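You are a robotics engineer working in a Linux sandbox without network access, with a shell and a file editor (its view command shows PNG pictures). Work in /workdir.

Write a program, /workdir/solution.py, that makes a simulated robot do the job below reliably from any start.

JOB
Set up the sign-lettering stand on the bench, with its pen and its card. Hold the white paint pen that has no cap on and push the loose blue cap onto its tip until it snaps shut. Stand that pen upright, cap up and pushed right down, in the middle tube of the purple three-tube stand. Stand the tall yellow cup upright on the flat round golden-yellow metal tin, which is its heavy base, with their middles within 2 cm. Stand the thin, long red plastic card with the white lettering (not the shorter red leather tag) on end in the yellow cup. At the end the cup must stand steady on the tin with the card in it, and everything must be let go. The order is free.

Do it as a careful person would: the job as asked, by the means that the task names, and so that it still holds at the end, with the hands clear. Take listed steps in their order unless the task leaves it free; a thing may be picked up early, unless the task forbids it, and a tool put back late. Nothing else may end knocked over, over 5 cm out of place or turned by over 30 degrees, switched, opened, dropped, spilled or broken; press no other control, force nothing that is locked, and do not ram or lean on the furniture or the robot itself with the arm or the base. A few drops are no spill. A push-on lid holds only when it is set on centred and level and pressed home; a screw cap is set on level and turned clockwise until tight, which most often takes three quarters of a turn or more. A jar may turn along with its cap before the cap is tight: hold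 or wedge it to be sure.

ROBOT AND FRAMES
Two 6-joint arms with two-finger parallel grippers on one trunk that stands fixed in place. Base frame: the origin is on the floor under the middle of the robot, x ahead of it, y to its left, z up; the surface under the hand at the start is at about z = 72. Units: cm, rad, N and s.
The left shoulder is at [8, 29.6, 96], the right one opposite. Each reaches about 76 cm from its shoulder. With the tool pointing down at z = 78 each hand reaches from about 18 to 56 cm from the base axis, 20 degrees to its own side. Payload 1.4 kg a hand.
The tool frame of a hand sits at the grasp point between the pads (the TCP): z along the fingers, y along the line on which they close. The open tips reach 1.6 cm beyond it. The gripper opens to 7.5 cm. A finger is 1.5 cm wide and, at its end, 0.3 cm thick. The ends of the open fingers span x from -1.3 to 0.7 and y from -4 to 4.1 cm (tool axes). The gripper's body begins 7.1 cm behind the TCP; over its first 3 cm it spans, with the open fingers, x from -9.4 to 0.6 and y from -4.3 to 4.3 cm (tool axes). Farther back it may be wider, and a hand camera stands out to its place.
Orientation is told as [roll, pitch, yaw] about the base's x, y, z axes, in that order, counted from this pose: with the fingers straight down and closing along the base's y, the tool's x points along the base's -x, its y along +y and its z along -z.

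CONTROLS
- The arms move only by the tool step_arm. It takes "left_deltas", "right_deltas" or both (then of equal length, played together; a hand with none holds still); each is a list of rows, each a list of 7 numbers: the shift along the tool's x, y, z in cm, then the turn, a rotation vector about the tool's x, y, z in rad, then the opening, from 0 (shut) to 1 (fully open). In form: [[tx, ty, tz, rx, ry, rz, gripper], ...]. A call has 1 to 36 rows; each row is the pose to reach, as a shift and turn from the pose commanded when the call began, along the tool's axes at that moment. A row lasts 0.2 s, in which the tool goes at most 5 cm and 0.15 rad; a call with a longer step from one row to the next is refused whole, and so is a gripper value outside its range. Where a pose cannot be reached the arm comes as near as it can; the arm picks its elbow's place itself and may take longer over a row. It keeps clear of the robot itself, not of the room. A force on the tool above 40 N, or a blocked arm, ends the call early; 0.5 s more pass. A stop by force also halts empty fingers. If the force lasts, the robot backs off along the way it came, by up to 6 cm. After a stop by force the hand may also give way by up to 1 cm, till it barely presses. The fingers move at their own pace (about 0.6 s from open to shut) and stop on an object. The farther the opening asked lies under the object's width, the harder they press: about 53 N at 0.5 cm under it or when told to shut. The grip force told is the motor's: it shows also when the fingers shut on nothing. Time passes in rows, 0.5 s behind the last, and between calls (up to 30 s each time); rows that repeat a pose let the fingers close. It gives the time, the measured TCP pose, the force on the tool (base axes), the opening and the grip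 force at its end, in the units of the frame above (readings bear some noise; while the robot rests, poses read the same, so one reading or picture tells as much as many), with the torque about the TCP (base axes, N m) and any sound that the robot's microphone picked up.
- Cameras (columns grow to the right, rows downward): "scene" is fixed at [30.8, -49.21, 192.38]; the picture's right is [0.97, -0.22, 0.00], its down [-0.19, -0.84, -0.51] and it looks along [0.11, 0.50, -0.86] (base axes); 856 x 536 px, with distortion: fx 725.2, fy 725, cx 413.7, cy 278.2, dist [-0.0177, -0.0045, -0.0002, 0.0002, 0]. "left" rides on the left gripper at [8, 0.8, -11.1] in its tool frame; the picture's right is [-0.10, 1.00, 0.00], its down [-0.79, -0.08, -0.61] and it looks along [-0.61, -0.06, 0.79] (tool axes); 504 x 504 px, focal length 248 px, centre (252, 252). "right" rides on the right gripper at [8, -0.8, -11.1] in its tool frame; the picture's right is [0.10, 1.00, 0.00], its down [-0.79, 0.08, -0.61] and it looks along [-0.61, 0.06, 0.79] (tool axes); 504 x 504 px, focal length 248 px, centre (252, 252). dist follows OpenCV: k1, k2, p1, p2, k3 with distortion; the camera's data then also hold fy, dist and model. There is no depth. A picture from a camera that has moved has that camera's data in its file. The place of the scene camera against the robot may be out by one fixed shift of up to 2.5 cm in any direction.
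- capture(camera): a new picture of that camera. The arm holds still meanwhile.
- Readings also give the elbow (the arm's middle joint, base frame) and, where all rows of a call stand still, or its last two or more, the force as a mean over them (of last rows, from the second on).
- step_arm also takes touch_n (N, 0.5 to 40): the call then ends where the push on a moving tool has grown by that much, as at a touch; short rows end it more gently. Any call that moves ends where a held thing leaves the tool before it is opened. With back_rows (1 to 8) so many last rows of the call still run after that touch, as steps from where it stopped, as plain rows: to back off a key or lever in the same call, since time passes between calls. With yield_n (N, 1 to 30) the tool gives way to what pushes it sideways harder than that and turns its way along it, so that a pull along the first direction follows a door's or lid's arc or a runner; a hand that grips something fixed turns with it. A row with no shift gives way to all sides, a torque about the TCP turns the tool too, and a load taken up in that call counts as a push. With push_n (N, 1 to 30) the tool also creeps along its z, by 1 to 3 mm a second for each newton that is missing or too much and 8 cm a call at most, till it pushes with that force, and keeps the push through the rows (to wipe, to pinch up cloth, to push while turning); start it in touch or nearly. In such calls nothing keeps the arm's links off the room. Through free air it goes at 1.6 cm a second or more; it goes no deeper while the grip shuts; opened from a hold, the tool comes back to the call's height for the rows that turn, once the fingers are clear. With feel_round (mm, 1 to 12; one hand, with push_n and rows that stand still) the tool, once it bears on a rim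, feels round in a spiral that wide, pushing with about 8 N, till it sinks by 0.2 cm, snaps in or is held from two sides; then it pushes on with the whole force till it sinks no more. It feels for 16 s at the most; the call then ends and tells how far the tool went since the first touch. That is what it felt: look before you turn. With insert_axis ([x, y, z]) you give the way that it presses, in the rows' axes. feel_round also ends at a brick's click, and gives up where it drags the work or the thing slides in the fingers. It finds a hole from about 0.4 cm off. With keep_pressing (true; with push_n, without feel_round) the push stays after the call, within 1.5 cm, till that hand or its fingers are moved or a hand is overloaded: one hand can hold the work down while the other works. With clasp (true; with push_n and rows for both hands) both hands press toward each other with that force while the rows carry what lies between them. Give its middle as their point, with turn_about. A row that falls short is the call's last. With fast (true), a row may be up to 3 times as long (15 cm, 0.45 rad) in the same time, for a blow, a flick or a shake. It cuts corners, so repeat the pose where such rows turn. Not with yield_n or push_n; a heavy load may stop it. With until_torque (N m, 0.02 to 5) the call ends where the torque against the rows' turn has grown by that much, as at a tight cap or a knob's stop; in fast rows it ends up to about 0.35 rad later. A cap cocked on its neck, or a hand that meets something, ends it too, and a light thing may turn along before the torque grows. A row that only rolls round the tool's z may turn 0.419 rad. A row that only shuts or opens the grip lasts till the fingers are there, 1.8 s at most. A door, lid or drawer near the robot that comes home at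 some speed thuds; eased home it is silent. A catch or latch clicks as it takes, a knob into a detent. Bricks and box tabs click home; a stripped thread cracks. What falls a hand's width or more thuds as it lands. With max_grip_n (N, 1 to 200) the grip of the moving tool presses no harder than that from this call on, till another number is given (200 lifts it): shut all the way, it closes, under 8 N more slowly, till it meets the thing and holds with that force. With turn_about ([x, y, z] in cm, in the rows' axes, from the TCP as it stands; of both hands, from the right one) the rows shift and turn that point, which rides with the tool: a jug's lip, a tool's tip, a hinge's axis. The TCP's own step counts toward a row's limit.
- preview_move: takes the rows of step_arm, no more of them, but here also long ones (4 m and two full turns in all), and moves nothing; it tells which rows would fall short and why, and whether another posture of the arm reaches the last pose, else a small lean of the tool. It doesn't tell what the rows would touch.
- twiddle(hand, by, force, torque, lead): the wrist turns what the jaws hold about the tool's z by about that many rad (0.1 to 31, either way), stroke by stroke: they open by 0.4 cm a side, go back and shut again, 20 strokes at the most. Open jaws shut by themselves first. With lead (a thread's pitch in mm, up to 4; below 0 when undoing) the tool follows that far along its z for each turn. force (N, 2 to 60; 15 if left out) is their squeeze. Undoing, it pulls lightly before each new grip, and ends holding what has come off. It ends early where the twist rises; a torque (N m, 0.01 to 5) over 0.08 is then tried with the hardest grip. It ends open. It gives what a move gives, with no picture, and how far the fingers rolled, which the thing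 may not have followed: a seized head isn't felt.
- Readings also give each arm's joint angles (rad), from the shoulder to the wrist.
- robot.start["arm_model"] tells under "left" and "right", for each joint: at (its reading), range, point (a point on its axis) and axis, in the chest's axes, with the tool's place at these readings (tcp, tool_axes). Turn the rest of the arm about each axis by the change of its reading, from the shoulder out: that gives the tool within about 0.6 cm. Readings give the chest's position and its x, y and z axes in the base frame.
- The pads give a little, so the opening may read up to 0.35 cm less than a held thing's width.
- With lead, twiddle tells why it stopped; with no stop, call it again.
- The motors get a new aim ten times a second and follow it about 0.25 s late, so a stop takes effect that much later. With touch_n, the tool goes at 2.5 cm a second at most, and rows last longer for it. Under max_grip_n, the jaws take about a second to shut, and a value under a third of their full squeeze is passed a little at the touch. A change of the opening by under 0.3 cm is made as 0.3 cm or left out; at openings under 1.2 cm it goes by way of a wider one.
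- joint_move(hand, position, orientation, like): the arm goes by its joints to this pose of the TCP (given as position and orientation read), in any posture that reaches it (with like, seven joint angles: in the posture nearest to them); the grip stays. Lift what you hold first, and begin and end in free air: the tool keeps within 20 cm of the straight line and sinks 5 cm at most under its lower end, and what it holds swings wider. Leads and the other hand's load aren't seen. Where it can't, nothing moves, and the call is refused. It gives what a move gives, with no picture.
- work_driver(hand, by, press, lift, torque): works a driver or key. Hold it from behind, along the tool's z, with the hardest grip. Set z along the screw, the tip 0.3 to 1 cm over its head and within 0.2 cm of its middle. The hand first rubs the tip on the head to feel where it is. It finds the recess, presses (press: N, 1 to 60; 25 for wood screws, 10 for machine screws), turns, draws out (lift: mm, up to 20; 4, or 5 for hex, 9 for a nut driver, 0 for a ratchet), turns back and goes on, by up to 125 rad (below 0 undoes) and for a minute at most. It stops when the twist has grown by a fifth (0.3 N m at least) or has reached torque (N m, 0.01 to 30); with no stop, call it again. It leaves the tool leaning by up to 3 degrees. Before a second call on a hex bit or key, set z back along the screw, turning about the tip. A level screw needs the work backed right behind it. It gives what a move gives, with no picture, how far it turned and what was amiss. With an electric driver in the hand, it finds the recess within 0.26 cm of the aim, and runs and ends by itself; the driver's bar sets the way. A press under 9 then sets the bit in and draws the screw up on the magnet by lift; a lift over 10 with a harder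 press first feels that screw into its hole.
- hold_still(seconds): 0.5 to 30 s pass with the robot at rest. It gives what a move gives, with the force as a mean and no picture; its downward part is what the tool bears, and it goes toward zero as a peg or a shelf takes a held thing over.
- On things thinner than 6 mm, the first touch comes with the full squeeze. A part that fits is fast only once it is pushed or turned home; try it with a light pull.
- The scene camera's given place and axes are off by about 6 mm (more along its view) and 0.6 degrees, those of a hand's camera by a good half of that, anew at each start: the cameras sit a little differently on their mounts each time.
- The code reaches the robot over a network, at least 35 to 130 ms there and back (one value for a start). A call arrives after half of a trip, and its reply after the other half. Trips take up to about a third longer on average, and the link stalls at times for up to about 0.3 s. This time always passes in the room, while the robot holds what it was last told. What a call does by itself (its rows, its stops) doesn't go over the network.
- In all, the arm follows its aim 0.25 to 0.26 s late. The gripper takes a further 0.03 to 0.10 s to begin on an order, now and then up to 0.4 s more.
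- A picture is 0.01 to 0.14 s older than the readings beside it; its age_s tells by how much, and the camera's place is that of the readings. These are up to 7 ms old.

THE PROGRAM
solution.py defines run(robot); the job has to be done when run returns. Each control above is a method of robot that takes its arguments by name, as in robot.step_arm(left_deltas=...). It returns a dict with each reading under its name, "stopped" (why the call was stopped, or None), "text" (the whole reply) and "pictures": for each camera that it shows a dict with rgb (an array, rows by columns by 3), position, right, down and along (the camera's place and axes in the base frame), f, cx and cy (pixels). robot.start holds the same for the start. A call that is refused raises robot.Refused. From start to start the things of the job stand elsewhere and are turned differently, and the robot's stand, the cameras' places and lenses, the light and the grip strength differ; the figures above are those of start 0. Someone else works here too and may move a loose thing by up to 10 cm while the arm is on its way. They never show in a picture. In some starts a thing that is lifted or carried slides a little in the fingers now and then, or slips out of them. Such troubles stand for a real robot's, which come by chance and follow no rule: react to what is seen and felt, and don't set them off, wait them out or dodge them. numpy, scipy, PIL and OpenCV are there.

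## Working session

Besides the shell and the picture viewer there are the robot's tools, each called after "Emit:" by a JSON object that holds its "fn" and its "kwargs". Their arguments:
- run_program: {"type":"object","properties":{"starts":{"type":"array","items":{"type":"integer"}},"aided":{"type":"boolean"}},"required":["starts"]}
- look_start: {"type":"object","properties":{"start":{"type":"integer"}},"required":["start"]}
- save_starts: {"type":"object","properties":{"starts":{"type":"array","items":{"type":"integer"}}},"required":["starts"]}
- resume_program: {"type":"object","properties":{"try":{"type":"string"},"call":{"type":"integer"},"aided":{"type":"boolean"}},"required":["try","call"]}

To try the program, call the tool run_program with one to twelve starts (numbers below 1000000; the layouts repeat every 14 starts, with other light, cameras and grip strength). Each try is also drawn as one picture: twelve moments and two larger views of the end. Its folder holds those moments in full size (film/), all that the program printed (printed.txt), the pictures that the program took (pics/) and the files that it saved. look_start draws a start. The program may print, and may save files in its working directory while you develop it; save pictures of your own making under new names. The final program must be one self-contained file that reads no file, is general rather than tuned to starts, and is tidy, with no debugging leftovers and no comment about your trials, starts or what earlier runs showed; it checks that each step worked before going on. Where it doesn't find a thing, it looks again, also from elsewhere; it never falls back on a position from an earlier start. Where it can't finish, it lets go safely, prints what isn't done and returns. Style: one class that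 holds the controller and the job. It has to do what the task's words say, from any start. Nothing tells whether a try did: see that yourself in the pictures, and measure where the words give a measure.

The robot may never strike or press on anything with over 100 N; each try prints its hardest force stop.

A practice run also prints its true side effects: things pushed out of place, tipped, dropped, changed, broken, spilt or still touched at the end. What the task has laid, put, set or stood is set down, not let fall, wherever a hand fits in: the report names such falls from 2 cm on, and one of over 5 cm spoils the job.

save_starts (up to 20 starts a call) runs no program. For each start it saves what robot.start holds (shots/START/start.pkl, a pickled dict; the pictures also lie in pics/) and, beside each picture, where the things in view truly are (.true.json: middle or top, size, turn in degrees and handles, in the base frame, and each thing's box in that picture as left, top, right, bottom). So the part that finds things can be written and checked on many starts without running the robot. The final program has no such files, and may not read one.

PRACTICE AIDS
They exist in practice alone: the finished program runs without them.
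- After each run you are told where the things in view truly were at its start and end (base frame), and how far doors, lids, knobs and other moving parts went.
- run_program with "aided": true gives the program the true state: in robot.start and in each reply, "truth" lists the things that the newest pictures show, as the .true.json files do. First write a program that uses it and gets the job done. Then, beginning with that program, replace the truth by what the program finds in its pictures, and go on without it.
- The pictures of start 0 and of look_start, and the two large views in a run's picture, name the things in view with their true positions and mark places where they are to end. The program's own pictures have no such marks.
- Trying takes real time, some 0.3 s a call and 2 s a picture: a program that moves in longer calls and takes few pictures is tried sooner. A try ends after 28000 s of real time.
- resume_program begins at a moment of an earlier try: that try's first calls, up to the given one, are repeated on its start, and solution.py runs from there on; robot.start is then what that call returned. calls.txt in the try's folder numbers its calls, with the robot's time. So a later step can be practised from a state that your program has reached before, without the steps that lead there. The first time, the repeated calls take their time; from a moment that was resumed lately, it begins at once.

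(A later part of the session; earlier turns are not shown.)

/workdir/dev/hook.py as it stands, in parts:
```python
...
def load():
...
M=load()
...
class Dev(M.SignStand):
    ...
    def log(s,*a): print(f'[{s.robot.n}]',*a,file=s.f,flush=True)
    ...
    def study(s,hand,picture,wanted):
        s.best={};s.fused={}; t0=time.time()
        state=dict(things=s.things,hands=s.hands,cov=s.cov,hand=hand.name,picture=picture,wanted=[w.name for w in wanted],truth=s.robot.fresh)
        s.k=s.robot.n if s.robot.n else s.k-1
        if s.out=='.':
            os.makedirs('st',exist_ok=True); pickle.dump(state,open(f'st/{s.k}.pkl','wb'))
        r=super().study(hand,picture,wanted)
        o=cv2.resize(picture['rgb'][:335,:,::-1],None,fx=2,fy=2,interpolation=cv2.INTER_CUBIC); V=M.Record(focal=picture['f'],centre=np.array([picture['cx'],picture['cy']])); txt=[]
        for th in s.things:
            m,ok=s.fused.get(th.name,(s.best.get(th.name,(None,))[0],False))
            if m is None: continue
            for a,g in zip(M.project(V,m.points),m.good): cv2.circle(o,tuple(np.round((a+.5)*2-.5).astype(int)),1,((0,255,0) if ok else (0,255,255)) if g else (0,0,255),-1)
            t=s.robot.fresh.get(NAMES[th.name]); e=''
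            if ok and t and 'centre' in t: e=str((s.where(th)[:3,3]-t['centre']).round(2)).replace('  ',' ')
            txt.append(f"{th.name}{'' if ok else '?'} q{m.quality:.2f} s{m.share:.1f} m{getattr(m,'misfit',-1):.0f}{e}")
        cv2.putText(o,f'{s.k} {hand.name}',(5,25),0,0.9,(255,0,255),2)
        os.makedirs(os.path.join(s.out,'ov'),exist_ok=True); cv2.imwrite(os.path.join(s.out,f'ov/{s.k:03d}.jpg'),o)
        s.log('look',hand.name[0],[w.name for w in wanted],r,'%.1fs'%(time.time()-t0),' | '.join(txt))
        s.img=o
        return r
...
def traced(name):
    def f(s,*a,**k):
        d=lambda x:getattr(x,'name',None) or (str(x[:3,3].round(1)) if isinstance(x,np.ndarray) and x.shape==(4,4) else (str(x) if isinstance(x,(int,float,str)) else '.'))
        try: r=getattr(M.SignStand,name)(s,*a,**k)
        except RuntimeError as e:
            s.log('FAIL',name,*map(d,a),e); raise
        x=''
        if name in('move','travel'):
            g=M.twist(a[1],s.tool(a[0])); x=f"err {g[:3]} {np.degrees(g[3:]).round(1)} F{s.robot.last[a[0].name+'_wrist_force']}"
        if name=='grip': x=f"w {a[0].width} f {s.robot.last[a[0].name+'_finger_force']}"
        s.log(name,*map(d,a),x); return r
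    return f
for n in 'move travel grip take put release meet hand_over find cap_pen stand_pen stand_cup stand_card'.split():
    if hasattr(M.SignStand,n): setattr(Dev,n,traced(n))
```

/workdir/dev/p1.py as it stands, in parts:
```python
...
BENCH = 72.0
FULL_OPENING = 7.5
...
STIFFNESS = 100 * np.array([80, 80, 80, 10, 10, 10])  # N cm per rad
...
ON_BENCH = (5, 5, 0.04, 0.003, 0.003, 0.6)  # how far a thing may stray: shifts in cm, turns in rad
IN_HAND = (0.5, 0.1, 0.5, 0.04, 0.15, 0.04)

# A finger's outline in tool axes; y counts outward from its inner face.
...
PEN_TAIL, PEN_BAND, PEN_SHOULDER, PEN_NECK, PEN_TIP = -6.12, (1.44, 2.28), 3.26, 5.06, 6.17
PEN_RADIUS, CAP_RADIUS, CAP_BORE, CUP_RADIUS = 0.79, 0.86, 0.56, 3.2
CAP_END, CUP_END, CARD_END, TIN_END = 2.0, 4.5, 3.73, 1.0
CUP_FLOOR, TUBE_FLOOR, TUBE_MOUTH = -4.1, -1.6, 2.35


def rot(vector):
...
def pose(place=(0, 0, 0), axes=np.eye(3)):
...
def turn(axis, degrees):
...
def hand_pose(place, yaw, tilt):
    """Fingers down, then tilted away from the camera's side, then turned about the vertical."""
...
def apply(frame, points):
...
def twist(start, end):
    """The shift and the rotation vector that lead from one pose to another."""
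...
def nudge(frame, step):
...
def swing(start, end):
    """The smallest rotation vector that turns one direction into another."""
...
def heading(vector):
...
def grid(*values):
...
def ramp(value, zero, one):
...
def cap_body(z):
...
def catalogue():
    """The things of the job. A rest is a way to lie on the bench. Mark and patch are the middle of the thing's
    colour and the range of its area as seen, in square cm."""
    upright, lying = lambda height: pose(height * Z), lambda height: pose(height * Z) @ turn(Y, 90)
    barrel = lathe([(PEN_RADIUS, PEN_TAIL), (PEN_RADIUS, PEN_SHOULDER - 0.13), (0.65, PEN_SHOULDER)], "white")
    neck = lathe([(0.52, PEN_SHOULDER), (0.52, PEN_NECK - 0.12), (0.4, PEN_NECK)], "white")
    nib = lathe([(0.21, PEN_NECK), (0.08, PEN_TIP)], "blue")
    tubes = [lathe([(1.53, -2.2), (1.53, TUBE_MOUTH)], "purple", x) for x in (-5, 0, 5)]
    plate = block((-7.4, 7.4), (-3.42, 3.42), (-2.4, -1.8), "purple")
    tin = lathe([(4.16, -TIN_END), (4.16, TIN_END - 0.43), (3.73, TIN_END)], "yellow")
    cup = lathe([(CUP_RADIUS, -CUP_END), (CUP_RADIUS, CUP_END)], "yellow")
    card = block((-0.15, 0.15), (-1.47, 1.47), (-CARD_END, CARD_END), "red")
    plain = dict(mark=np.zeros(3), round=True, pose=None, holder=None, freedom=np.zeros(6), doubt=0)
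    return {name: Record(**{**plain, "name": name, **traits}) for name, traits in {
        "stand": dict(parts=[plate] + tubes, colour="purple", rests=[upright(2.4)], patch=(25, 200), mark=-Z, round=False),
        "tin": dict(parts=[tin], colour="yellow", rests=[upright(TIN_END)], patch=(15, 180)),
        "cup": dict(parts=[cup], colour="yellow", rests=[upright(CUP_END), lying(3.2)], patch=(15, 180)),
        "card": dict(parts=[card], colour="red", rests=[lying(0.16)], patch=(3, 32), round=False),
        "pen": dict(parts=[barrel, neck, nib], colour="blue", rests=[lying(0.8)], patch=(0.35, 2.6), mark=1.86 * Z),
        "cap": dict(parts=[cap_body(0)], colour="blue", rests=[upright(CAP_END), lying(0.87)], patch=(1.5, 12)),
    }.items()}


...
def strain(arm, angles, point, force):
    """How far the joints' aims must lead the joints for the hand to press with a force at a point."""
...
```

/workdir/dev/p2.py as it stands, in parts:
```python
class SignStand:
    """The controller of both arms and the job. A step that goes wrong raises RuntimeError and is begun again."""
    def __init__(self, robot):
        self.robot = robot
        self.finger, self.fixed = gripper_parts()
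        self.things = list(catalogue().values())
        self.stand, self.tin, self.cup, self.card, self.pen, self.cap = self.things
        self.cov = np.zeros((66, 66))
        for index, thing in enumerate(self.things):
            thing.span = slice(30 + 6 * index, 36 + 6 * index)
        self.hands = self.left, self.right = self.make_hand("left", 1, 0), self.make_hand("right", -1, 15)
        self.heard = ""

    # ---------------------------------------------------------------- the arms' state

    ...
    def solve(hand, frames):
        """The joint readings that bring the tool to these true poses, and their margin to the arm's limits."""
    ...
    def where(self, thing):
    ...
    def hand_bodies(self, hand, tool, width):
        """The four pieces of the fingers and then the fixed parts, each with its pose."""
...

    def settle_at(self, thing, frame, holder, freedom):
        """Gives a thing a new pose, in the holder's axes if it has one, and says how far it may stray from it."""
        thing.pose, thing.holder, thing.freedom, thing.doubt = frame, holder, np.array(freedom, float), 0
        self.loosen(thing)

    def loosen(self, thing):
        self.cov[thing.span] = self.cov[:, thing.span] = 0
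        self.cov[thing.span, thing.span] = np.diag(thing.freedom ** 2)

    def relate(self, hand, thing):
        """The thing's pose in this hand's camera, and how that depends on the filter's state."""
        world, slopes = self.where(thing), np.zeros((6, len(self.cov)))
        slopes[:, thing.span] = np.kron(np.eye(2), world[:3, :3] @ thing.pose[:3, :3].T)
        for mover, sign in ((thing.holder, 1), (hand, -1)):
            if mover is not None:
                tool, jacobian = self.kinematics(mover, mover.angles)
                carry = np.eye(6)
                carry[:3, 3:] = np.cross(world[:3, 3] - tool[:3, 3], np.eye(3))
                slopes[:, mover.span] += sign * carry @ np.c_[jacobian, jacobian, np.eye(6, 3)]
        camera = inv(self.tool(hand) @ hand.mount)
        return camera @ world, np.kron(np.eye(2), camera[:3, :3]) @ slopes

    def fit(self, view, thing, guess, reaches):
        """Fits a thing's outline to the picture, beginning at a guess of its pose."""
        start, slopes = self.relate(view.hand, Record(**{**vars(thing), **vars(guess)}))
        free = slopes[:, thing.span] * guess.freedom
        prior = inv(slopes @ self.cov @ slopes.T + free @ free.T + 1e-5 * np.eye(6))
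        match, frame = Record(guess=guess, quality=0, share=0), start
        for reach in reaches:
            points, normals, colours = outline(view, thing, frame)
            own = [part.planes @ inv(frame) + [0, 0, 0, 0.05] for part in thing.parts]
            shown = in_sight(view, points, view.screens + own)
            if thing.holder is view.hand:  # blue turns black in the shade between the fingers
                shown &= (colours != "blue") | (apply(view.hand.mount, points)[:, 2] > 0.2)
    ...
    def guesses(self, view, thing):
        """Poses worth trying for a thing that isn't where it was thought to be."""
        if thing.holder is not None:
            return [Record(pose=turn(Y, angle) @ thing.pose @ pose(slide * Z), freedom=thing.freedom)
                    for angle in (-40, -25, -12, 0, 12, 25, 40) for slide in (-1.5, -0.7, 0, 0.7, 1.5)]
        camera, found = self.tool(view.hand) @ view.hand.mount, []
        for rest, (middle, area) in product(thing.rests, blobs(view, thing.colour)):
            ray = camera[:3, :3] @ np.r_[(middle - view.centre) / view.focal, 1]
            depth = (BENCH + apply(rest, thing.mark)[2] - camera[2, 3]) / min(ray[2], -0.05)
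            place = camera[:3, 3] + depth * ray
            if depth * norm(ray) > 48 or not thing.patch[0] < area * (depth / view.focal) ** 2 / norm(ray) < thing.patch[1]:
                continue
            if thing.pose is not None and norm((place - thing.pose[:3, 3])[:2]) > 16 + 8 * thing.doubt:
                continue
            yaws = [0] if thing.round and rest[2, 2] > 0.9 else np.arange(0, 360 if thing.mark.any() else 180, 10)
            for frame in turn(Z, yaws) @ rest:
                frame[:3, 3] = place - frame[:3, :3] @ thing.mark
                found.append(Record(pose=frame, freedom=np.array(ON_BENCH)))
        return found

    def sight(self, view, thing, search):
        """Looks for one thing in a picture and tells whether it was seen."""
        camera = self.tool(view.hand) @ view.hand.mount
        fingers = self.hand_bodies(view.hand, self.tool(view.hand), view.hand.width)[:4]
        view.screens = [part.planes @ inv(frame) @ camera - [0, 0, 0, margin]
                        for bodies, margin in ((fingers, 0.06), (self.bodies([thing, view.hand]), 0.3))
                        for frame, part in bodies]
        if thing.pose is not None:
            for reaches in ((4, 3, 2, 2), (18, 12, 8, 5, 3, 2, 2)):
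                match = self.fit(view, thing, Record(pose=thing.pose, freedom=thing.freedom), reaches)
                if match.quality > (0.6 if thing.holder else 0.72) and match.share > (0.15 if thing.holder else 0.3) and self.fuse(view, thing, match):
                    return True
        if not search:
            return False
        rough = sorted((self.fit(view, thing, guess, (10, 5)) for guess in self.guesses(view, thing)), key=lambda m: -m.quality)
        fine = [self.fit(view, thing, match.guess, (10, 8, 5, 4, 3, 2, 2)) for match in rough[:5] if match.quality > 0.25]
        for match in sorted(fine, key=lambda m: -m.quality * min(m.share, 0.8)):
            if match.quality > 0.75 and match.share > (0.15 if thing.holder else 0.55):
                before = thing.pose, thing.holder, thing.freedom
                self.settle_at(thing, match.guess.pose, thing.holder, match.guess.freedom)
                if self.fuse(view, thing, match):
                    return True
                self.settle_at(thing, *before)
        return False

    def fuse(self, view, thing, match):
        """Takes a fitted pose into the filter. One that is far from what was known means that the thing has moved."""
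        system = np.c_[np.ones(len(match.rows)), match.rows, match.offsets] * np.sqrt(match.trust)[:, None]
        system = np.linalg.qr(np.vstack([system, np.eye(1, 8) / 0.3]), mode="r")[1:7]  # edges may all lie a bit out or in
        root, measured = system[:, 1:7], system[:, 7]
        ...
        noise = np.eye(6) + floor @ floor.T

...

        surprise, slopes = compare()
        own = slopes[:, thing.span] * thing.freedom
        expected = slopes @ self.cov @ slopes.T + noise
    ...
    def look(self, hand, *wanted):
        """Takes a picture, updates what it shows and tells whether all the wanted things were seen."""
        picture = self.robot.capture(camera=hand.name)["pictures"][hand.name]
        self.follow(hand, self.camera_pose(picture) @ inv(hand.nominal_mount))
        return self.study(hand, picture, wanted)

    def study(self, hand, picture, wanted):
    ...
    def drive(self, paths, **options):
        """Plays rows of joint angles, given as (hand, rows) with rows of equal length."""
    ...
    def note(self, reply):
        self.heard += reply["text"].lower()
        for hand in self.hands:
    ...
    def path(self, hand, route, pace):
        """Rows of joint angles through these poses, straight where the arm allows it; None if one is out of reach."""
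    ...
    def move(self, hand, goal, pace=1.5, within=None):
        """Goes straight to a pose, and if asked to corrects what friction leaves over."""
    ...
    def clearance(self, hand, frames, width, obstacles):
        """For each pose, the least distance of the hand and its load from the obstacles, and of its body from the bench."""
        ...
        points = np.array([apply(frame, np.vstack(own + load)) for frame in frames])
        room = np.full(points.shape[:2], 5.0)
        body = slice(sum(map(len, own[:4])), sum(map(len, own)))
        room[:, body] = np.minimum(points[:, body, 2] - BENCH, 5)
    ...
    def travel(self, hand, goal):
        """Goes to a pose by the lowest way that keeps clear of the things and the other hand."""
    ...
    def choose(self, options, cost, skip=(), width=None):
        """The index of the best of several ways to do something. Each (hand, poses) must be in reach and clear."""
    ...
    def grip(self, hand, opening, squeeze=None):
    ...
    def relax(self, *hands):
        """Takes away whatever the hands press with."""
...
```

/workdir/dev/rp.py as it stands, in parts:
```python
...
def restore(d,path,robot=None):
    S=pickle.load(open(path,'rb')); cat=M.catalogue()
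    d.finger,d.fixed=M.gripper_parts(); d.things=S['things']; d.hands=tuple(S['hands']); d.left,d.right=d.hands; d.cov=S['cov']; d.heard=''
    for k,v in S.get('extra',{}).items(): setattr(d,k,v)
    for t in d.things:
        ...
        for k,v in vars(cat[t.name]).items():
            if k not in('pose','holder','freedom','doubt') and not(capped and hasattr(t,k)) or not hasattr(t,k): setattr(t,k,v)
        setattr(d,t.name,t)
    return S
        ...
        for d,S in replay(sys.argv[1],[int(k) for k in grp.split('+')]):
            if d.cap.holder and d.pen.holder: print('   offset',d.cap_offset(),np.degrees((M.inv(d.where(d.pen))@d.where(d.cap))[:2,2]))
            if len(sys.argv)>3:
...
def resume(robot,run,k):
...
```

```bash
cd /workdir; python3 - <<'E'
p=open('dev/p1.py').read()
p=p.replace("CUP_FLOOR, TUBE_FLOOR, TUBE_MOUTH = -4.1, -1.6, 2.35\n","CUP_FLOOR, TUBE_FLOOR, TUBE_MOUTH = -4.1, -1.6, 2.35\nCAP_SEAT = PEN_SHOULDER + CAP_END\n")
p=p.replace("IN_HAND = (0.5, 0.1, 0.5, 0.04, 0.15, 0.04)\n","IN_HAND = (0.4, 0.08, 0.4, 0.03, 0.12, 0.03)\nPADS = np.array([-0.2, 0, 1.1])  # where the fingers bear on a thing, in tool axes\n")
p=p.replace("freedom=np.zeros(6), doubt=0)","freedom=np.zeros((6, 6)), doubt=0, origin=None)")
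open('dev/p1.py','w').write(p)

p=open('dev/p2.py').read()
old=p[p.index('    def settle_at('):p.index('    def relate(')]
new='''    def settle_at(self, thing, frame, holder, freedom):
        """Gives a thing a new pose, in the holder's axes if it has one, and says how far it may stray from it."""
        thing.pose, thing.holder, thing.freedom, thing.doubt = frame, holder, np.diag(np.array(freedom, float)), 0
        if holder is not None:
            thing.freedom[:3, 3:] = np.cross(np.diag(freedom[3:]), frame[:3, 3] - PADS).T
        self.loosen(thing)

    def loosen(self, thing):
        self.cov[thing.span] = self.cov[:, thing.span] = 0
        self.cov[thing.span, thing.span] = thing.freedom @ thing.freedom.T

'''
p=p.replace(old,new)
p=p.replace("free = slopes[:, thing.span] * guess.freedom","free = slopes[:, thing.span] @ guess.freedom")
p=p.replace("own = slopes[:, thing.span] * thing.freedom","own = slopes[:, thing.span] @ thing.freedom")
p=p.replace("freedom=np.array(ON_BENCH)))","freedom=np.diag(ON_BENCH)))")
p=p.replace('''            return [Record(pose=turn(Y, angle) @ thing.pose @ pose(slide * Z), freedom=thing.freedom)
''','''            return [Record(pose=pose(PADS) @ turn(Y, angle) @ pose(-PADS) @ thing.pose @ pose(slide * Z), freedom=thing.freedom)
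''')
old=p[p.index("        if thing.pose is not None:\n            for reaches"):p.index('    def fuse(')]
new='''        least_quality, least_share = (0.6, 0.15) if thing.holder else (0.72, 0.3)
        if thing.pose is not None:
            for reaches in ((4, 3, 2, 2), (18, 12, 8, 5, 3, 2, 2)):
                match = self.fit(view, thing, Record(pose=thing.pose, freedom=thing.freedom), reaches)
                if match.share < least_share and thing.holder:
                    return False
                if match.quality > least_quality and match.share > least_share and self.fuse(view, thing, match):
                    return True
        if not search:
            return False
        rough = sorted((self.fit(view, thing, guess, (10, 5)) for guess in self.guesses(view, thing)), key=lambda m: -m.quality)
        fine = [self.fit(view, thing, match.guess, (10, 8, 5, 4, 3, 2, 2)) for match in rough[:5] if match.quality > 0.25]
        for match in sorted(fine, key=lambda m: -m.quality * min(m.share, 0.8)):
            if match.quality > least_quality + 0.04 and match.share > 1.8 * least_share:
                before = thing.pose, thing.freedom
                thing.pose, thing.freedom = match.guess.pose, match.guess.freedom
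                self.loosen(thing)
                if self.fuse(view, thing, match):
                    return True
                thing.pose, thing.freedom = before
        return False

'''
p=p.replace(old,new)
p=p.replace('''        picture = self.robot.capture(camera=hand.name)["pictures"][hand.name]
''','''        reply = self.robot.capture(camera=hand.name)
        self.heard += reply["text"]
        picture = reply["pictures"][hand.name]
''')
p=p.replace('self.heard += reply["text"].lower()','self.heard += reply["text"]')
p=p.replace('''        room = np.full(points.shape[:2], 5.0)
''','''        room = np.where(points[..., 2] < BENCH - 0.6, -1.0, 5.0)
''')
p=p.replace('''        self.heard = ""

    # ---------------------------------------------------------------- the arms' state''','''        self.heard, self.capped, self.card_in = "", False, False

    # ---------------------------------------------------------------- the arms' state''')
open('dev/p2.py','w').write(p)
E
cat > dev/p3.py <<'E'

    # ---------------------------------------------------------------- handling things

    def make_way(self, hand, place):
        """Takes the other hand aside if it is near the place where this one is to work."""
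        other = self.other(hand)
        tool = self.tool(other)
        if other.side * (tool[1, 3] - place[1]) > 22:
            return
        if other.load is None:
            self.park(other, place[1] + 26 * other.side)
        else:
            self.travel(other, pose([min(0, 46 - tool[0, 3]), place[1] + 24 * other.side - tool[1, 3], max(0, BENCH + 6 - tool[2, 3])]) @ tool)

    def park(self, hand, y=0.0):
        self.travel(hand, hand_pose([33, hand.side * max(26, hand.side * y), BENCH + 24], 0, 15))

    def inspect(self, hand, place, distance):
        """Brings a hand's camera over a place, if it can."""
        yaw, tilt = grid(range(-120, 121, 15), (0, 15, 30, 45))
        frames = hand_pose(place, yaw, tilt) @ pose([-1.5, 0, -distance])
        best = self.choose([(hand, frames)], np.abs(tilt - 20) / 20)
        if best is not None:
            self.make_way(hand, frames[best, :3, 3])
            self.travel(hand, frames[best])
        return best is not None

    def find(self, thing):
        """Looks for a thing where it was last known, and then all over the bench."""
        places = list(grid((46, 56, 36), (-16, 16, 0, -32, 32), [BENCH]).T)
        if thing.pose is not None:
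            last = np.r_[thing.pose[:2, 3], BENCH]
            places = [last] + sorted(places, key=lambda place: norm(place - last))
        for place in places:
            hand = min(self.hands, key=lambda hand: 30 * (hand.load is not None) - hand.side * place[1])
            if self.inspect(hand, place, 16) and self.look(hand, thing):
                return
            thing.doubt += 1
        raise RuntimeError(f"the {thing.name} is not to be found")

    def locate(self, thing):
        if thing.pose is None or thing.doubt:
            self.find(thing)

    def upright(self, thing):
        return self.where(thing)[2, 2] > 0.9

    def width(self, thing):
        return {"cup": 2 * CUP_RADIUS, "card": 2.95, "pen": 2 * PEN_RADIUS, "cap": 2 * CAP_RADIUS}[thing.name]

    def end_grips(self, thing, yaw, tilt):
        """Poses of the tool, in the thing's axes, that hold it by its upper end."""
        height = {"cup": CUP_END - 1.7, "card": CARD_END - 0.3, "pen": CAP_SEAT + CAP_END - 0.7, "cap": CAP_END - 0.7}[thing.name]
        return hand_pose(height * Z, yaw, tilt) @ pose(0.3 * X)

    def grips(self, hand, thing):
        """Poses of the tool for picking a thing up, and what speaks against each."""
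        if self.upright(thing):
            yaw, tilt = grid(range(-120, 121, 10), range(10, 46, 4))
            return pose(thing.pose[:3, 3]) @ self.end_grips(thing, yaw, tilt), ((tilt - 29) / 8) ** 2
        way, tilt = grid((1, -1), range(-10, 46, 5))
        along = {"card": -2.0 * way, "cup": 2.5, "cap": 1.3 * hand.side,
                 "pen": CAP_SEAT + 0.7 if self.capped and hand is self.left else -0.6}[thing.name] + 0 * way
        places = apply(thing.pose, np.outer(along, Z))
        places[:, 2] = BENCH + 0.55 * np.abs(np.sin(np.radians(tilt))) + 2 * (thing is self.cup)
        cost = np.where(way * along < 0, ((tilt - 22) / 14) ** 2, 6 + (tilt / 8) ** 2)
        return hand_pose(places, heading(thing.pose[:3, 2]) + 90 - 90 * way, tilt) @ pose([-0.11, 0, -1.63]), cost

    def plan_grip(self, hand, thing):
        """The best grip as a pose in the thing's axes; None if there is none."""
        frames, cost = self.grips(hand, thing)
        if self.upright(thing):  # it is to go onto the tin, or comes from there
            start, end = (each.pose[:3, 3] - hand.arm.point[0] for each in (thing, self.tin))
            carried = pose(self.tin.pose[:3, 3] + thing.rests[0][:3, 3] + 3 * Z) @ turn(Z, heading(end) - heading(start)) @ pose(-thing.pose[:3, 3])
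            cost = cost + 20 * ramp(self.solve(hand, carried @ frames)[1], 0.12, 0)
        best = self.choose([(hand, frames), (hand, frames @ pose(-5 * Z))], cost, [thing], min(self.width(thing) + 2, FULL_OPENING))
        return None if best is None else inv(thing.pose) @ frames[best]

    def close_in(self, hand, thing, grasp, distances):
        """Goes toward a grip in steps, looking before each and after the last. False if the thing has gone elsewhere."""
        goal = self.where(thing) @ grasp
        for distance in (*distances, None):
            if not self.look(hand, thing):
                return False
            change, goal = twist(goal, self.where(thing) @ grasp), self.where(thing) @ grasp
            if norm(change[:3]) > (0.7 if distance is None else 2.5) or norm(change[3:]) > 0.2:
                return False
            if distance is not None:
                self.move(hand, goal @ pose(-distance * Z), within=0.15)
        return True

    def take(self, hand, thing):
        for _ in range(4):
            self.locate(thing)
            grasp = self.plan_grip(hand, thing)
            if grasp is None:
                raise RuntimeError(f"the {hand.name} hand can't grip the {thing.name}")
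            self.make_way(hand, thing.pose[:3, 3])
            self.grip(hand, self.width(thing) + 2)
            self.travel(hand, thing.pose @ grasp @ pose(-7 * Z))
            if self.close_in(hand, thing, grasp, (4, 0.7)):
                sink, thing.origin = 0 if self.upright(thing) else 0.2, thing.pose
                self.move(hand, pose(-sink * Z) @ thing.pose @ grasp, pace=0.4)
                if self.grasp(hand, thing, self.width(thing)):
                    self.move(hand, pose(1.5 * Z) @ self.tool(hand), pace=0.8)
                    self.check_load(hand)
                    return
            self.move(hand, self.tool(hand) @ pose(-4 * Z))
            thing.doubt = 0 if self.look(hand, thing) else 1
        raise RuntimeError(f"the {thing.name} couldn't be picked up")

    def grasp(self, hand, thing, width):
        """Shuts the fingers on a thing, which centres it between them. They open again if the width is wrong."""
        opening = hand.opening
        self.grip(hand, 0, {"cup": 20, "card": 15}.get(thing.name, 200))
        if not max(width - 0.4, 0.06) < hand.width < width + 0.25:
            self.grip(hand, opening)
            return False
        frame = inv(self.tool(hand)) @ self.where(thing)
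        if thing.round:
            straighten = swing(frame[:3, 2], frame[:3, 2] * [1, 0, 1])
        else:
            across = frame[:3, np.abs(frame[1, :2]).argmax()]
            straighten = swing(across, Y * np.sign(across[1]))
        self.settle_at(thing, nudge(frame, np.r_[0, -frame[1, 3], 0, straighten]), hand, IN_HAND)
        hand.load, hand.held_width = thing, hand.width
        return True

    def check_load(self, hand):
        """Sees how the load lies in the hand."""
        self.look(hand, hand.load)

    def lose(self, hand):
        thing, hand.load = hand.load, None
        if thing.holder is hand:
            self.settle_at(thing, pose([*self.where(thing)[:2, 3], BENCH]) @ thing.rests[-1], None, ON_BENCH)
            thing.doubt = 1
        raise RuntimeError(f"the {thing.name} has slipped out of the {hand.name} hand")

    def release(self, hand, room=1.6):
        """Opens the fingers by so much and draws them off the load."""
        hand.load = None
        self.grip(hand, hand.width + room)
        self.move(hand, self.tool(hand) @ pose(-4.5 * Z), pace=0.8)

    def put(self, hand, support, rim, seat, foot, tolerance, sink=0.3):
        """Stands the load upright in the middle of a support. Rim and seat are heights on the support, foot is
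        the load's lower end; it is brought over the rim to within the tolerance, and then down to the seat."""
        thing = hand.load

        def above(height, yaw):
            standing = turn(Z, yaw) @ turn(X, 180 * (foot > 0)) @ pose(-foot * Z)
            return pose(support.pose[:3, 3] + height * Z) @ standing @ inv(thing.pose)

        def offset():
            return apply(self.where(thing), foot * Z) - support.pose[:3, 3]

        for _ in range(3):
            self.locate(support)
            yaws = np.arange(0, 360, 8)
            best = self.choose([(hand, above(height, yaws)) for height in (seat, rim + 2)], np.zeros(len(yaws)), [support])
            if best is None:
                raise RuntimeError(f"the {thing.name} can't be brought to the {support.name}")
            yaw, place = yaws[best], support.pose[:3, 3]
            self.make_way(hand, place)
            self.travel(hand, above(rim + 2, yaw))
            self.check_load(hand)
            support.doubt = 0 if self.look(hand, support) else 1
            if not support.doubt and norm(support.pose[:3, 3] - place) < 1.5:
                break
        else:
            raise RuntimeError(f"the {support.name} isn't where it should be")
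        for _ in range(5):
            self.move(hand, above(rim + 0.6, yaw), pace=0.8, within=0.6 * tolerance)
            self.look(hand, support, thing)
            if norm(offset()[:2]) < tolerance:
                break
        if rim > seat:
            self.move(hand, above(rim - 1.5, yaw), pace=0.3)
            if offset()[2] > rim - 0.8:
                self.move(hand, above(rim + 2, yaw), pace=0.8)
                raise RuntimeError(f"the {thing.name} has caught on the rim of the {support.name}")
        self.move(hand, above(seat - sink, yaw), pace=0.5)
        self.relax(hand)
        standing = above(seat, yaw) @ thing.pose
        self.settle_at(thing, standing, None, (1, 1, 0.1, 0.01, 0.01, 0) if rim == seat else (0.5, 0.5, 0.3, 0.15, 0.15, 0.3))
        self.release(hand, 1.0 if thing is self.card else 1.6)

    def meet(self, giver, end, takes, stiff=False):
        """Holds the giver's load out with this end (+1 or -1) toward the other hand, and brings that one near.
        Of the other hand's poses in the load's axes, the one that was chosen is returned."""
        thing, taker = giver.load, self.other(giver)
        in_the_way = self.hand_bodies(giver, self.tool(giver), giver.width)
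        room = np.min([self.clearance(taker, pose(100 * Z) @ self.where(thing) @ pose(back * end * Z) @ takes, taker.width,
                                      [(pose(100 * Z) @ frame, part) for frame, part in in_the_way]) for back in (0, 3, 7)], 0)
        unfit = 3 * np.abs((thing.pose @ takes)[:, 1, 1]) * stiff + 10 * ramp(room, 1.5, 0)
        x, y, z, yaw, rise, roll = grid((42, 47), (-10, 0, 10), (13, 18, 24), range(0, 360, 15), (-20, 0, 20, 40), range(0, 360, 15))
        offers = pose(np.c_[x, y, BENCH + z]) @ turn(Z, yaw) @ turn(Y, end * (90 - rise)) @ turn(Z, roll) @ pose(-4 * end * Z)
        offer, index = grid(np.flatnonzero(self.solve(giver, offers @ inv(thing.pose))[1] > 0.05), np.argsort(unfit)[:10]).astype(int)
        offers = offers[offer]
        gives, joins, waits = offers @ inv(thing.pose), offers @ takes[index], offers @ pose(7 * end * Z) @ takes[index]
        cost = z[offer] / 5 + unfit[index]
        if stiff:
            cost += 10 * np.max([strain(hand.arm, self.solve(hand, frames)[0], offers[:, :3, 3], offers[:, :3, 2]) ** 2 @ STIFFNESS
                                 for hand, frames in ((giver, gives), (taker, joins))], 0)
        best = self.choose([(giver, gives), (taker, joins), (taker, waits)], cost)
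        if best is None:
            raise RuntimeError("the hands can't meet")
        self.make_way(giver, gives[best, :3, 3])
        self.travel(giver, gives[best])
        self.check_load(giver)
        self.travel(taker, self.where(thing) @ pose(7 * end * Z) @ takes[index[best]])
        return takes[index[best]]

    def hand_over(self, giver):
        """The other hand takes the load by its free end."""
        thing, taker = giver.load, self.other(giver)
        end = 1 if thing.round else -np.sign(apply(inv(thing.pose), PADS)[2])
        yaw, tilt = grid(range(0, 360, 15), [29]) if thing.round else grid((90, 270), (16, 22, 28))
        width = self.width(thing) if thing.round else 0.3
        self.grip(taker, width + 2)
        grasp = self.meet(giver, end, turn(X, 90 - 90 * end) @ self.end_grips(thing, yaw, tilt))
        if self.close_in(taker, thing, grasp, (3.5, 2)):
            self.move(taker, self.where(thing) @ grasp, pace=0.5, within=0.15)
            if self.grasp(taker, thing, width):
                self.release(giver)
                self.check_load(taker)
                return
        self.move(taker, self.where(thing) @ grasp @ pose(-6 * Z))
        raise RuntimeError(f"the {thing.name} couldn't be handed over")

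    # ---------------------------------------------------------------- the job

    def cap_offset(self):
        """The middle of the cap's mouth in the pen's axes."""
        return apply(inv(self.where(self.pen)) @ self.where(self.cap), -CAP_END * Z)

    def cap_pose(self, mouth, lean=np.zeros(3)):
        """The left tool's pose that has the cap's mouth at this place in the pen's axes, leaning by this rotation."""
        pen = self.where(self.pen)
        axes = pen[:3, :3].T @ self.where(self.cap)[:3, :3]
        return pen @ pose(mouth, rot(lean) @ rot(swing(axes[:, 2], Z)) @ axes) @ pose(CAP_END * Z) @ inv(self.cap.pose)

    def bear(self, stages):
        """Has the cap press on the pen. A stage is the joint angles of both arms and a force in the pen's axes."""
        pen, rows = self.where(self.pen), [[hand.aim] for hand in self.hands]
        for *postures, force in stages:
            for hand, angles, aims in zip(self.hands, postures, rows):
                aim = angles + strain(hand.arm, angles, apply(pen, PEN_NECK * Z), hand.side * pen[:3, :3] @ force)
                aims += list(np.linspace(aims[-1], aim, 7)[1:])
        self.drive([(hand, aims[1:] + aims[-1:]) for hand, aims in zip(self.hands, rows)])

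    def hook_on(self, direction):
        """Hooks the cap's rim over the pen's neck at a slant, draws it to the middle and straightens it."""
        side = rot(np.radians(direction) * Z) @ X
        lean = np.radians(13) * np.cross(side, Z)
        for height, tolerance in ((PEN_TIP + 2, 0.6), (PEN_TIP + 0.4, 0.2), (PEN_NECK + 0.45, 0.13)):
            mouth = height * Z - 0.18 * side
            for _ in range(4):
                self.move(self.left, self.cap_pose(mouth, lean), pace=0.6, within=0.8 * tolerance)
                self.look(self.left, self.pen, self.cap)
                if height > PEN_TIP:
                    self.look(self.right, self.pen, self.cap)
                if norm((self.cap_offset() - mouth) * [1, 1, 0.4]) < tolerance:
                    break
        self.bear([(self.solve(self.left, self.cap_pose((PEN_NECK - depth) * Z - 0.18 * slant * side, slant * lean))[0][0],
                    self.right.angles, draw * side - 2.7 * Z)
                   for depth, slant, draw in ((0.05, 1, 0), (0.15, 1, 2.5), (0.55, 0, 2), (1.05, 0, 0))])
        self.look(self.left, self.pen, self.cap)
        return self.cap_offset()[2] < PEN_NECK - 1

    def press_home(self):
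        """Pushes harder step by step until the cap snaps, and tries it with a light pull."""
        for force in (6, 9, 11, 13, 16, 20):
            if "snap" not in self.heard:
                self.bear([(self.left.angles, self.right.angles, -force * Z)])
        self.bear([(self.left.angles, self.right.angles, 3 * Z)])
        self.relax(*self.hands)
        return "snap" in self.heard and self.cap_offset()[2] < PEN_SHOULDER + 0.8

    def cap_pen(self):
        if self.left.load is not self.cap:
            self.locate(self.cap)
            if self.plan_grip(self.left, self.cap) is None:
                self.take(self.right, self.cap)
                self.put(self.right, self.tin, TIN_END, TIN_END, -CAP_END, 1.0)
            self.take(self.left, self.cap)
        if self.right.load is not self.pen:
            self.take(self.right, self.pen)
        self.meet(self.right, 1, pose(CAP_SEAT * Z) @ turn(Z, np.arange(0, 360, 10)) @ inv(self.cap.pose), stiff=True)
        self.look(self.left, self.pen, self.cap)
        self.look(self.right, self.pen, self.cap)
        self.heard, offer = "", self.tool(self.right)
        for direction in (0, 180, 90, 270, 45, 225):
            if self.hook_on(direction) and self.press_home():
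                break
            self.relax(*self.hands)
            self.move(self.left, self.cap_pose((PEN_TIP + 3) * Z), pace=0.5)
            self.move(self.right, offer)
        else:
            raise RuntimeError("the cap won't go on")
        self.capped, self.left.load, self.pen.parts = True, self.pen, [self.pen.parts[0], cap_body(CAP_SEAT)]
        self.settle_at(self.pen, self.cap.pose @ pose(-CAP_SEAT * Z), self.left, IN_HAND)
        self.things = [thing for thing in self.things if thing is not self.cap]
        self.release(self.right)
        self.look(self.right, self.pen)
        self.check_load(self.left)

    def stand_pen(self):
        self.put(self.left, self.stand, TUBE_MOUTH, TUBE_FLOOR, PEN_TAIL, 0.15, sink=1.2)
        self.look(self.left, self.pen)

    def stand_cup(self):
        self.take(self.left, self.cup)
        self.put(self.left, self.tin, TIN_END, TIN_END, -CUP_END, 0.4)
        self.look(self.left, self.cup)

    def stand_card(self):
        self.take(self.left, self.card)
        self.hand_over(self.left)
        foot = -CARD_END * np.sign(apply(inv(self.card.pose), PADS)[2])
        self.put(self.right, self.cup, CUP_END, CUP_FLOOR, foot, 0.4, sink=0)
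        self.look(self.right, self.cup)

    def survey(self):
        for hand in self.hands:
            self.study(hand, self.robot.start["pictures"][hand.name], ())
        for hand, y in ((self.left, 26), (self.right, -24), (self.right, -6), (self.left, 12)):
            if self.inspect(hand, [49, y, BENCH], 17):
                self.look(hand)
        for thing in self.things:
            self.locate(thing)

    def run(self):
        self.survey()
        self.cap_pen()
        self.stand_pen()
        self.stand_cup()
        self.stand_card()
        for hand in self.hands:
            self.park(hand)


def run(robot):
    SignStand(robot).run()
E
python3 - <<'E'
p=open('/workdir/dev/hook.py').read()
p=p.replace("truth=s.robot.fresh)","truth=s.robot.fresh,extra={k:getattr(s,k) for k in('capped','card_in','cap','heard') if hasattr(s,k)})")
p=p.replace("stand_cup stand_card'","stand_cup stand_card hook_on press_home lay_down locate_x'")
p=p.replace("        s.log(name,*map(d,a),x); return r","        if name in('hook_on','press_home'): x=f'{r} {s.cap_offset()} {np.degrees((M.inv(s.where(s.pen))@s.where(s.cap))[:2,2])}'\n        s.log(name,*map(d,a),x); return r")
open('/workdir/dev/hook.py','w').write(p)
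p=open('/workdir/dev/rp.py').read()
p=p.replace("if k not in('pose','holder','freedom','doubt')","if k not in('pose','holder','freedom','doubt','origin')")
p=p.replace("d.heard=''\n","d.heard=''; d.capped=d.card_in=False\n")
p=p.replace("        setattr(d,t.name,t)","        if t.freedom.ndim==1: t.freedom=np.diag(t.freedom)\n        setattr(d,t.name,t)")
p=p.replace("if d.cap.holder and d.pen.holder:","if d.cap.holder and d.pen.holder and not d.capped:")
open('/workdir/dev/rp.py','w').write(p)
E
cat > solution.py <<'E'
import sys
sys.path.insert(0,'/workdir/dev')
import rp
def run(robot):
    d=rp.resume(robot,'005_start1',77)
    d.cap_pen(); d.stand_pen(); d.stand_cup(); d.stand_card()
    for h in d.hands: d.park(h)
E
python3 dev/rp.py 005_start1 77 | cut -c1-200
```

```text
[77] look r ['pen'] True 0.1s stand? q0.97 s0.2 m-1 | tin q1.00 s0.8 m3[ 0.29 -0.06 0.03] | pen q1.03 s0.8 m0[ 0.33 -0.02 -0.04]
   offset [-1.25 24.2  -3.7 ] [-57.27   0.94]
```

Emit:
{"fn": "resume_program", "kwargs": {"try": "005_start1", "call": 77, "aided": true}}

```text
start 1: the program crashed; ended at 227 s after 78 calls; force stops 0; side effects: pen tub tipped; picture: runs/010_start1/film.png
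truly, at the start (base frame, cm): paint pen middle [50.1, -9.9, 72.8], turned 91.0 degrees; paint pen stand middle well top [54.0, 10.0, 72.8], turned 0.0 degrees; pen cup middle [50.1, 33.3, 76.5], turned -119.0 degrees; wax tin middle [46.6, -2.0, 73.0], turned -165.0 degrees; colour swatch middle [51.8, 23.4, 72.2], turned -94.0 degrees; pen tub top [50.1, 33.3, 72.4], turned -119.0 degrees; wheeled stand middle [10.5, 299.0, 33.7], turned 0.0 degrees; paint pen cap middle [48.0, -28.0, 74.0], turned 0.0 degrees; badge front middle [61.2, -48.5, 72.3], turned -88.0 degrees; paint pen stand middle [54.0, 10.0, 74.4], turned 0.0 degrees; badge back middle [61.2, -40.0, 72.3], turned -88.0 degrees; leather key tag middle [63.0, -58.0, 72.2], turned -88.0 degrees; ball bearing middle [60.5, -28.5, 72.3], turned -92.0 degrees; printed vase middle [65.1, 27.1, 76.5], turned 20.0 degrees; badge front middle [68.0, -47.0, 72.3], turned -95.0 degrees; game turret middle [54.0, 50.0, 74.8], turned -95.0 degrees
truly, at the end (base frame, cm): paint pen middle [54.3, 9.9, 78.9], turned 101.0 degrees; paint pen stand middle well top [54.0, 10.0, 72.8], turned 0.0 degrees; pen cup middle [38.2, 20.0, 75.2], turned 160.0 degrees; wax tin middle [46.6, -2.0, 73.0], turned -165.0 degrees; colour swatch middle [51.8, 23.4, 72.2], turned -94.0 degrees; pen tub top [39.6, 23.9, 75.2], turned 160.0 degrees; wheeled stand middle [10.5, 299.0, 33.7], turned 0.0 degrees; paint pen cap middle [54.3, 9.9, 84.3], turned 46.0 degrees; paint pen stand middle [54.0, 10.0, 74.4], turned 0.0 degrees; printed vase middle [65.1, 27.1, 76.5], turned 20.0 degrees; printed vase middle [65.2, 38.0, 76.5], turned 0.0 degrees; game turret middle [54.0, 50.0, 74.8], turned -95.0 degrees; paint pot cap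 middle [67.5, 12.5, 77.2], turned -92.0 degrees; paint pot middle [67.5, 12.5, 74.7], turned -92.0 degrees; game turret middle [48.0, 56.0, 74.8], turned -88.0 degrees; bench scale tare button middle [72.6, 25.3, 75.6], slid to -0.0 (shut 0.0, open 0.3)
truly, parts that move: bench scale tare button slides from 0 (shut) to 3 (open) mm: -0 at the start, -0 to -0 on the way, -0 at the end
Traceback (most recent call last):
  File "solution.py", line 6, in run
    d.cap_pen(); d.stand_pen(); d.stand_cup(); d.stand_card()
                                ~~~~~~~~~~~^^
  File "/workdir/dev/hook.py", line 60, in f
    try: r=getattr(M.SignStand,name)(s,*a,**k)
           ~~~~~~~~~~~~~~~~~~~~~~~~~^^^^^^^^^^
  File "/tmp/main_2586.py", line 1070, in stand_cup
    self.put(self.left, self.tin, TIN_END, TIN_END, -CUP_END, 0.4)
    ~~~~~~~~^^^^^^^^^^^^^^^^^^^^^^^^^^^^^^^^^^^^^^^^^^^^^^^^^^^^^^
  File "/workdir/dev/hook.py", line 60, in f
    try: r=getattr(M.SignStand,name)(s,*a,**k)
           ~~~~~~~~~~~~~~~~~~~~~~~~~^^^^^^^^^^
  File "/tmp/main_2586.py", line 921, in put
    self.travel(hand, above(rim + 2, yaw))
    ~~~~~~~~~~~^^^^^^^^^^^^^^^^^^^^^^^^^^^
  File "/workdir/dev/hook.py", line 60, in f
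    try: r=getattr(M.SignStand,name)(s,*a,**k)
           ~~~~~~~~~~~~~~~~~~~~~~~~~^^^^^^^^^^
  File "/tmp/main_2586.py", line 729, in travel
    self.play(hand, best[1])
    ~~~~~~~~~^^^^^^^^^^^^^^^
  File "/tmp/main_2586.py", line 673, in play
    self.drive([(hand, aims + aims[-1:])])
    ~~~~~~~~~~^^^^^^^^^^^^^^^^^^^^^^^^^^^^
  File "/tmp/main_2586.py", line 635, in drive
    self.lose(hand)
    ~~~~~~~~~^^^^^^
  File "/tmp/main_2586.py", line 893, in lose
    raise RuntimeError(f"the {thing.name} has slipped out of the {hand.name} hand")
RuntimeError: the cup has slipped out of the left hand
```

```bash
cd /workdir; sed 's/array//g; s/  */ /g' runs/010_start1/log.txt | cut -c1-260
```

```text
[77] look r ['pen'] True 0.1s stand? q0.97 s0.2 m-1 | tin q1.00 s0.8 m3[ 0.29 -0.06 0.03] | pen q1.03 s0.8 m0[ 0.33 -0.02 -0.04]
[78] travel left [46. 29.2 78.4] err [-0.13 0.07 -0.21] [ 0.1 0.3 -0. ] F[-1.3, -0.8, -0.6]
[80] travel right [45. 5.2 83.8] err [-0.03 -0.12 -0.04] [-0.4 -0.2 -0.1] F[-5.9, -1.3, 0.5]
[81] look r ['pen'] True 0.1s stand q0.99 s0.9 m3[ 0.23 -0.01 0.04] | cup q1.00 s0.5 m1[ 0.2 0.2 -0.03] | pen q0.79 s0.8 m1[ 0.24 -0.2 -0.04]
[82] travel left [51.5 17.3 87.8] err [ 0.07 0.08 -0.12] [ 0.5 -0.2 -0.1] F[1.1, 1.0, 0.5]
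[82] meet right 1 . 
[83] look l ['pen', 'cap'] True 0.1s stand q0.93 s0.7 m6[ 0.31 -0.03 0.04] | tin q1.00 s0.7 m1[ 0.31 -0.07 0.03] | card q0.99 s1.0 m2[ 0.35 0.11 -0.04] | pen q0.80 s0.8 m1[0.33 0.01 0.02] | cap q1.00 s0.5 m1[0.24 0.18 0.2 ]
[84] look r ['pen', 'cap'] True 0.1s stand q0.99 s0.9 m1[ 0.3 -0.03 0.04] | cup q1.00 s0.6 m0[ 0.32 0.16 -0.04] | pen q0.79 s0.8 m1[ 0.31 -0.09 -0.02] | cap q0.79 s0.7 m2[0.29 0.1 0.08]
[85] move left [51. 15.1 87.8] err [ 0.11 -0.01 0.06] [-0.3 0.2 0. ] F[7.6, 1.5, 0.2]
[86] look l ['pen', 'cap'] True 0.1s stand q0.98 s0.7 m1[ 0.31 -0.04 0.04] | tin q1.00 s0.7 m1[ 0.31 -0.07 0.03] | card q0.97 s1.0 m2[ 0.36 0.07 -0.03] | pen q0.81 s0.8 m3[0.4 0.08 0.08] | cap q1.00 s0.5 m1[0.48 0.02 0.07]
[87] look r ['pen', 'cap'] True 0.1s stand q0.99 s0.9 m1[ 0.33 -0.06 0.04] | cup q1.00 s0.6 m1[ 0.37 0.14 -0.04] | pen q0.77 s0.8 m1[ 0.36 -0.05 -0. ] | cap q0.98 s0.5 m4[0.45 0.03 0.05]
[93] move left [50.3 13.8 87.4] err [ 0.04 -0.04 -0.11] [-0. -0. -0.1] F[6.1, 0.5, -0.8]
[94] look l ['pen', 'cap'] True 0.1s stand q0.98 s0.7 m1[ 0.33 -0.06 0.04] | tin q1.00 s0.6 m1[ 0.31 -0.08 0.03] | card q1.00 s0.9 m1[ 0.38 0.04 -0.03] | pen q0.82 s0.7 m4[0.36 0.13 0.09] | cap q0.96 s0.5 m0[ 0.38 -0.02 0.1 ]
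[95] look r ['pen', 'cap'] True 0.1s stand q1.00 s0.9 m1[ 0.33 -0.06 0.04] | cup q1.00 s0.6 m1[ 0.38 0.12 -0.05] | pen q0.79 s0.8 m0[ 0.34 -0. -0.02] | cap q0.91 s0.3 m2[ 0.38 -0.03 0.08]
[102] move left [49.7 13. 87. ] err [-0.13 -0. 0.24] [-0. 0.4 -0.1] F[-5.3, 0.4, -2.3]
[103] look l ['pen', 'cap'] True 0.1s stand q1.00 s0.7 m1[ 0.33 -0.07 0.04] | tin q0.96 s0.5 m0[ 0.31 -0.09 0.03] | card q1.00 s0.7 m1[ 0.39 0.02 -0.03] | pen q0.82 s0.6 m1[0.31 0.12 0.08] | cap q1.00 s0.5 m1[0.35 0.03 0.06]
[110] move left [49.6 13.1 87.1] err [-0.08 -0.04 -0.06] [ 0.1 0.1 -0.3] F[1.7, 0.1, 0.5]
[111] look l ['pen', 'cap'] True 0.1s stand q1.00 s0.7 m1[ 0.32 -0.07 0.04] | tin q1.00 s0.5 m0[ 0.3 -0.09 0.03] | card q1.00 s0.7 m1[ 0.38 0.02 -0.03] | pen q0.87 s0.6 m1[0.32 0.06 0.11] | cap q1.00 s0.5 m1[ 0.29 -0.02 0.08]
[114] look l ['pen', 'cap'] True 0.1s stand q1.00 s0.7 m1[ 0.31 -0.07 0.04] | tin q0.97 s0.5 m1[ 0.3 -0.09 0.03] | pen q0.91 s0.5 m3[0.3 0.15 0.1 ] | cap q1.00 s0.3 m1[ 0.32 -0.02 0.06]
[114] hook_on 0 True [ 0.02 -0.14 3.32] [ 0.41 -2.07]
[116] reply None ['heard: snap']
[118] press_home True [ 0.13 -0.1 3.44] [-0.17 -0.29]
[119] grip right 3.04 w 3.04 f 0.0
[120] move right [45.8 1.2 85.3] err [-0.06 -0.11 -0.59] [-0.7 0.3 0.1] F[1.0, 1.4, -1.6]
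[120] release right 
[121] look r ['pen'] True 0.1s stand q1.00 s1.0 m1[ 0.32 -0.07 0.04] | tin? q1.00 s0.3 m-1 | cup q1.00 s0.6 m1[ 0.36 0.09 -0.05] | pen q0.75 s0.9 m2[ 0.44 -0.11 0.05]
[122] look l ['pen'] True 0.1s stand q0.95 s0.6 m3[ 0.31 -0.06 0.04] | tin q1.00 s0.5 m1[ 0.31 -0.09 0.03] | pen q0.94 s0.7 m3[ 0.41 -0.03 0.03]
[122] cap_pen 
[123] travel right [ 33. -26. 96.] err [ 0.03 -0. -0.01] [ 0. -0.3 -0.1] F[1.0, -0.1, -0.5]
[125] travel left [54.1 10. 91.5] err [-0.23 0.12 -0.4 ] [0. 0.7 0.1] F[2.9, -0.3, -0.4]
[126] look l ['pen'] True 0.1s stand q1.00 s0.5 m2[ 0.31 -0.06 0.04] | tin q0.96 s0.6 m1[ 0.31 -0.08 0.03] | pen q0.69 s0.8 m2[ 0.3 -0.04 0.07]
[127] look l ['stand'] True 0.1s stand q1.00 s0.5 m2[ 0.3 -0.06 0.04] | tin q0.96 s0.6 m1[ 0.31 -0.08 0.03] | pen q0.69 s0.8 m1[ 0.29 -0.02 0.09]
[134] move left [54.2 10. 90.1] err [0.13 0.09 0.02] [ 0. -0.4 0.1] F[0.0, -1.1, 0.1]
[135] look l ['stand', 'pen'] True 0.1s stand q1.00 s0.4 m1[ 0.3 -0.06 0.04] | tin q0.98 s0.5 m1[ 0.31 -0.08 0.03] | pen q0.69 s0.8 m1[ 0.36 -0.01 0.08]
[136] move left [54.2 10. 88. ] err [-0.08 0.13 0.02] [0.1 0.3 0.3] F[0.6, -0.4, 1.0]
[137] move left [54.2 10. 84.3] err [ 0.13 -0.19 1.05] [-0.2 -0.7 -0.1] F[0.0, 1.8, 4.9]
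[139] grip left 3.1900000000000004 w 3.2 f 0.0
[140] move left [52.2 10.7 89.4] err [-0.06 -0.08 -0.3 ] [ 0.2 0.2 -0.1] F[4.2, -0.6, -0.7]
[140] release left 1.6 
[140] put left stand 2.35 -1.6 -6.12 0.15 
[141] look l ['pen'] True 0.1s stand q1.00 s0.6 m1[ 0.24 -0.05 0.04] | tin q0.97 s0.9 m1[ 0.25 -0.08 0.03] | pen q0.74 s0.7 m0[0.08 0.05 0.2 ]
[141] stand_pen 
[142] grip left 8.4 w 7.45 f 0.1
[143] travel left [46.7 32.7 85.2] err [-0.03 0.04 -0.16] [ 0.1 0.1 -0.1] F[4.2, -0.9, -0.3]
[144] look l ['cup'] True 0.1s stand? q1.00 s0.3 m-1 | cup q0.87 s1.0 m3[ 0.26 0.08 -0.04] | card q1.00 s1.0 m1[ 0.29 0.02 -0.03]
[145] move left [48.2 32.8 82.6] err [0.06 0.04 0.02] [ 0. -0.1 -0.2] F[1.4, -0.1, 0.8]
[146] look l ['cup'] True 0.1s stand? q1.00 s0.1 m-1 | cup q0.95 s1.0 m2[ 0.25 0.07 -0.04] | card q1.00 s1.0 m4[ 0.28 0.02 -0.03]
[149] move left [49.8 33.2 79.7] err [ 0.05 0.06 -0.05] [ 0.3 -0.1 0.1] F[-4.4, 1.3, 0.6]
[150] look l ['cup'] True 0.1s cup q0.94 s1.0 m1[ 0.24 0.06 -0.03] | card q1.00 s1.0 m3[ 0.27 0.02 -0.03]
[151] move left [50.1 33.3 79.1] err [-0.04 0.06 -0. ] [ 0.1 -0.1 0.2] F[-3.4, 0.4, 1.7]
[152] grip left 0 20 w 6.3 f 17.0
[153] move left [50.2 33.3 80.6] err [-0.41 -0. -0.47] [-0.3 0.8 -0. ] F[0.7, -1.0, -2.5]
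[154] look l ['cup'] True 0.1s cup q0.83 s0.9 m0[0.12 0.08 0.13] | card q1.00 s1.0 m1[ 0.27 0.02 -0.03]
[154] take left cup 
[155] reply stopped in row 17 (left hand): the held thing left the tool; the commanded pose is now the measured one ['stopped in row 17 (left hand): the held thing left the tool; the commanded pose is now the measured one']
[155] FAIL travel left [46.7 -2. 83.1] the cup has slipped out of the left hand
[155] FAIL put left tin 1.0 1.0 -4.5 0.4 the cup has slipped out of the left hand
[155] FAIL stand_cup the cup has slipped out of the left hand
```

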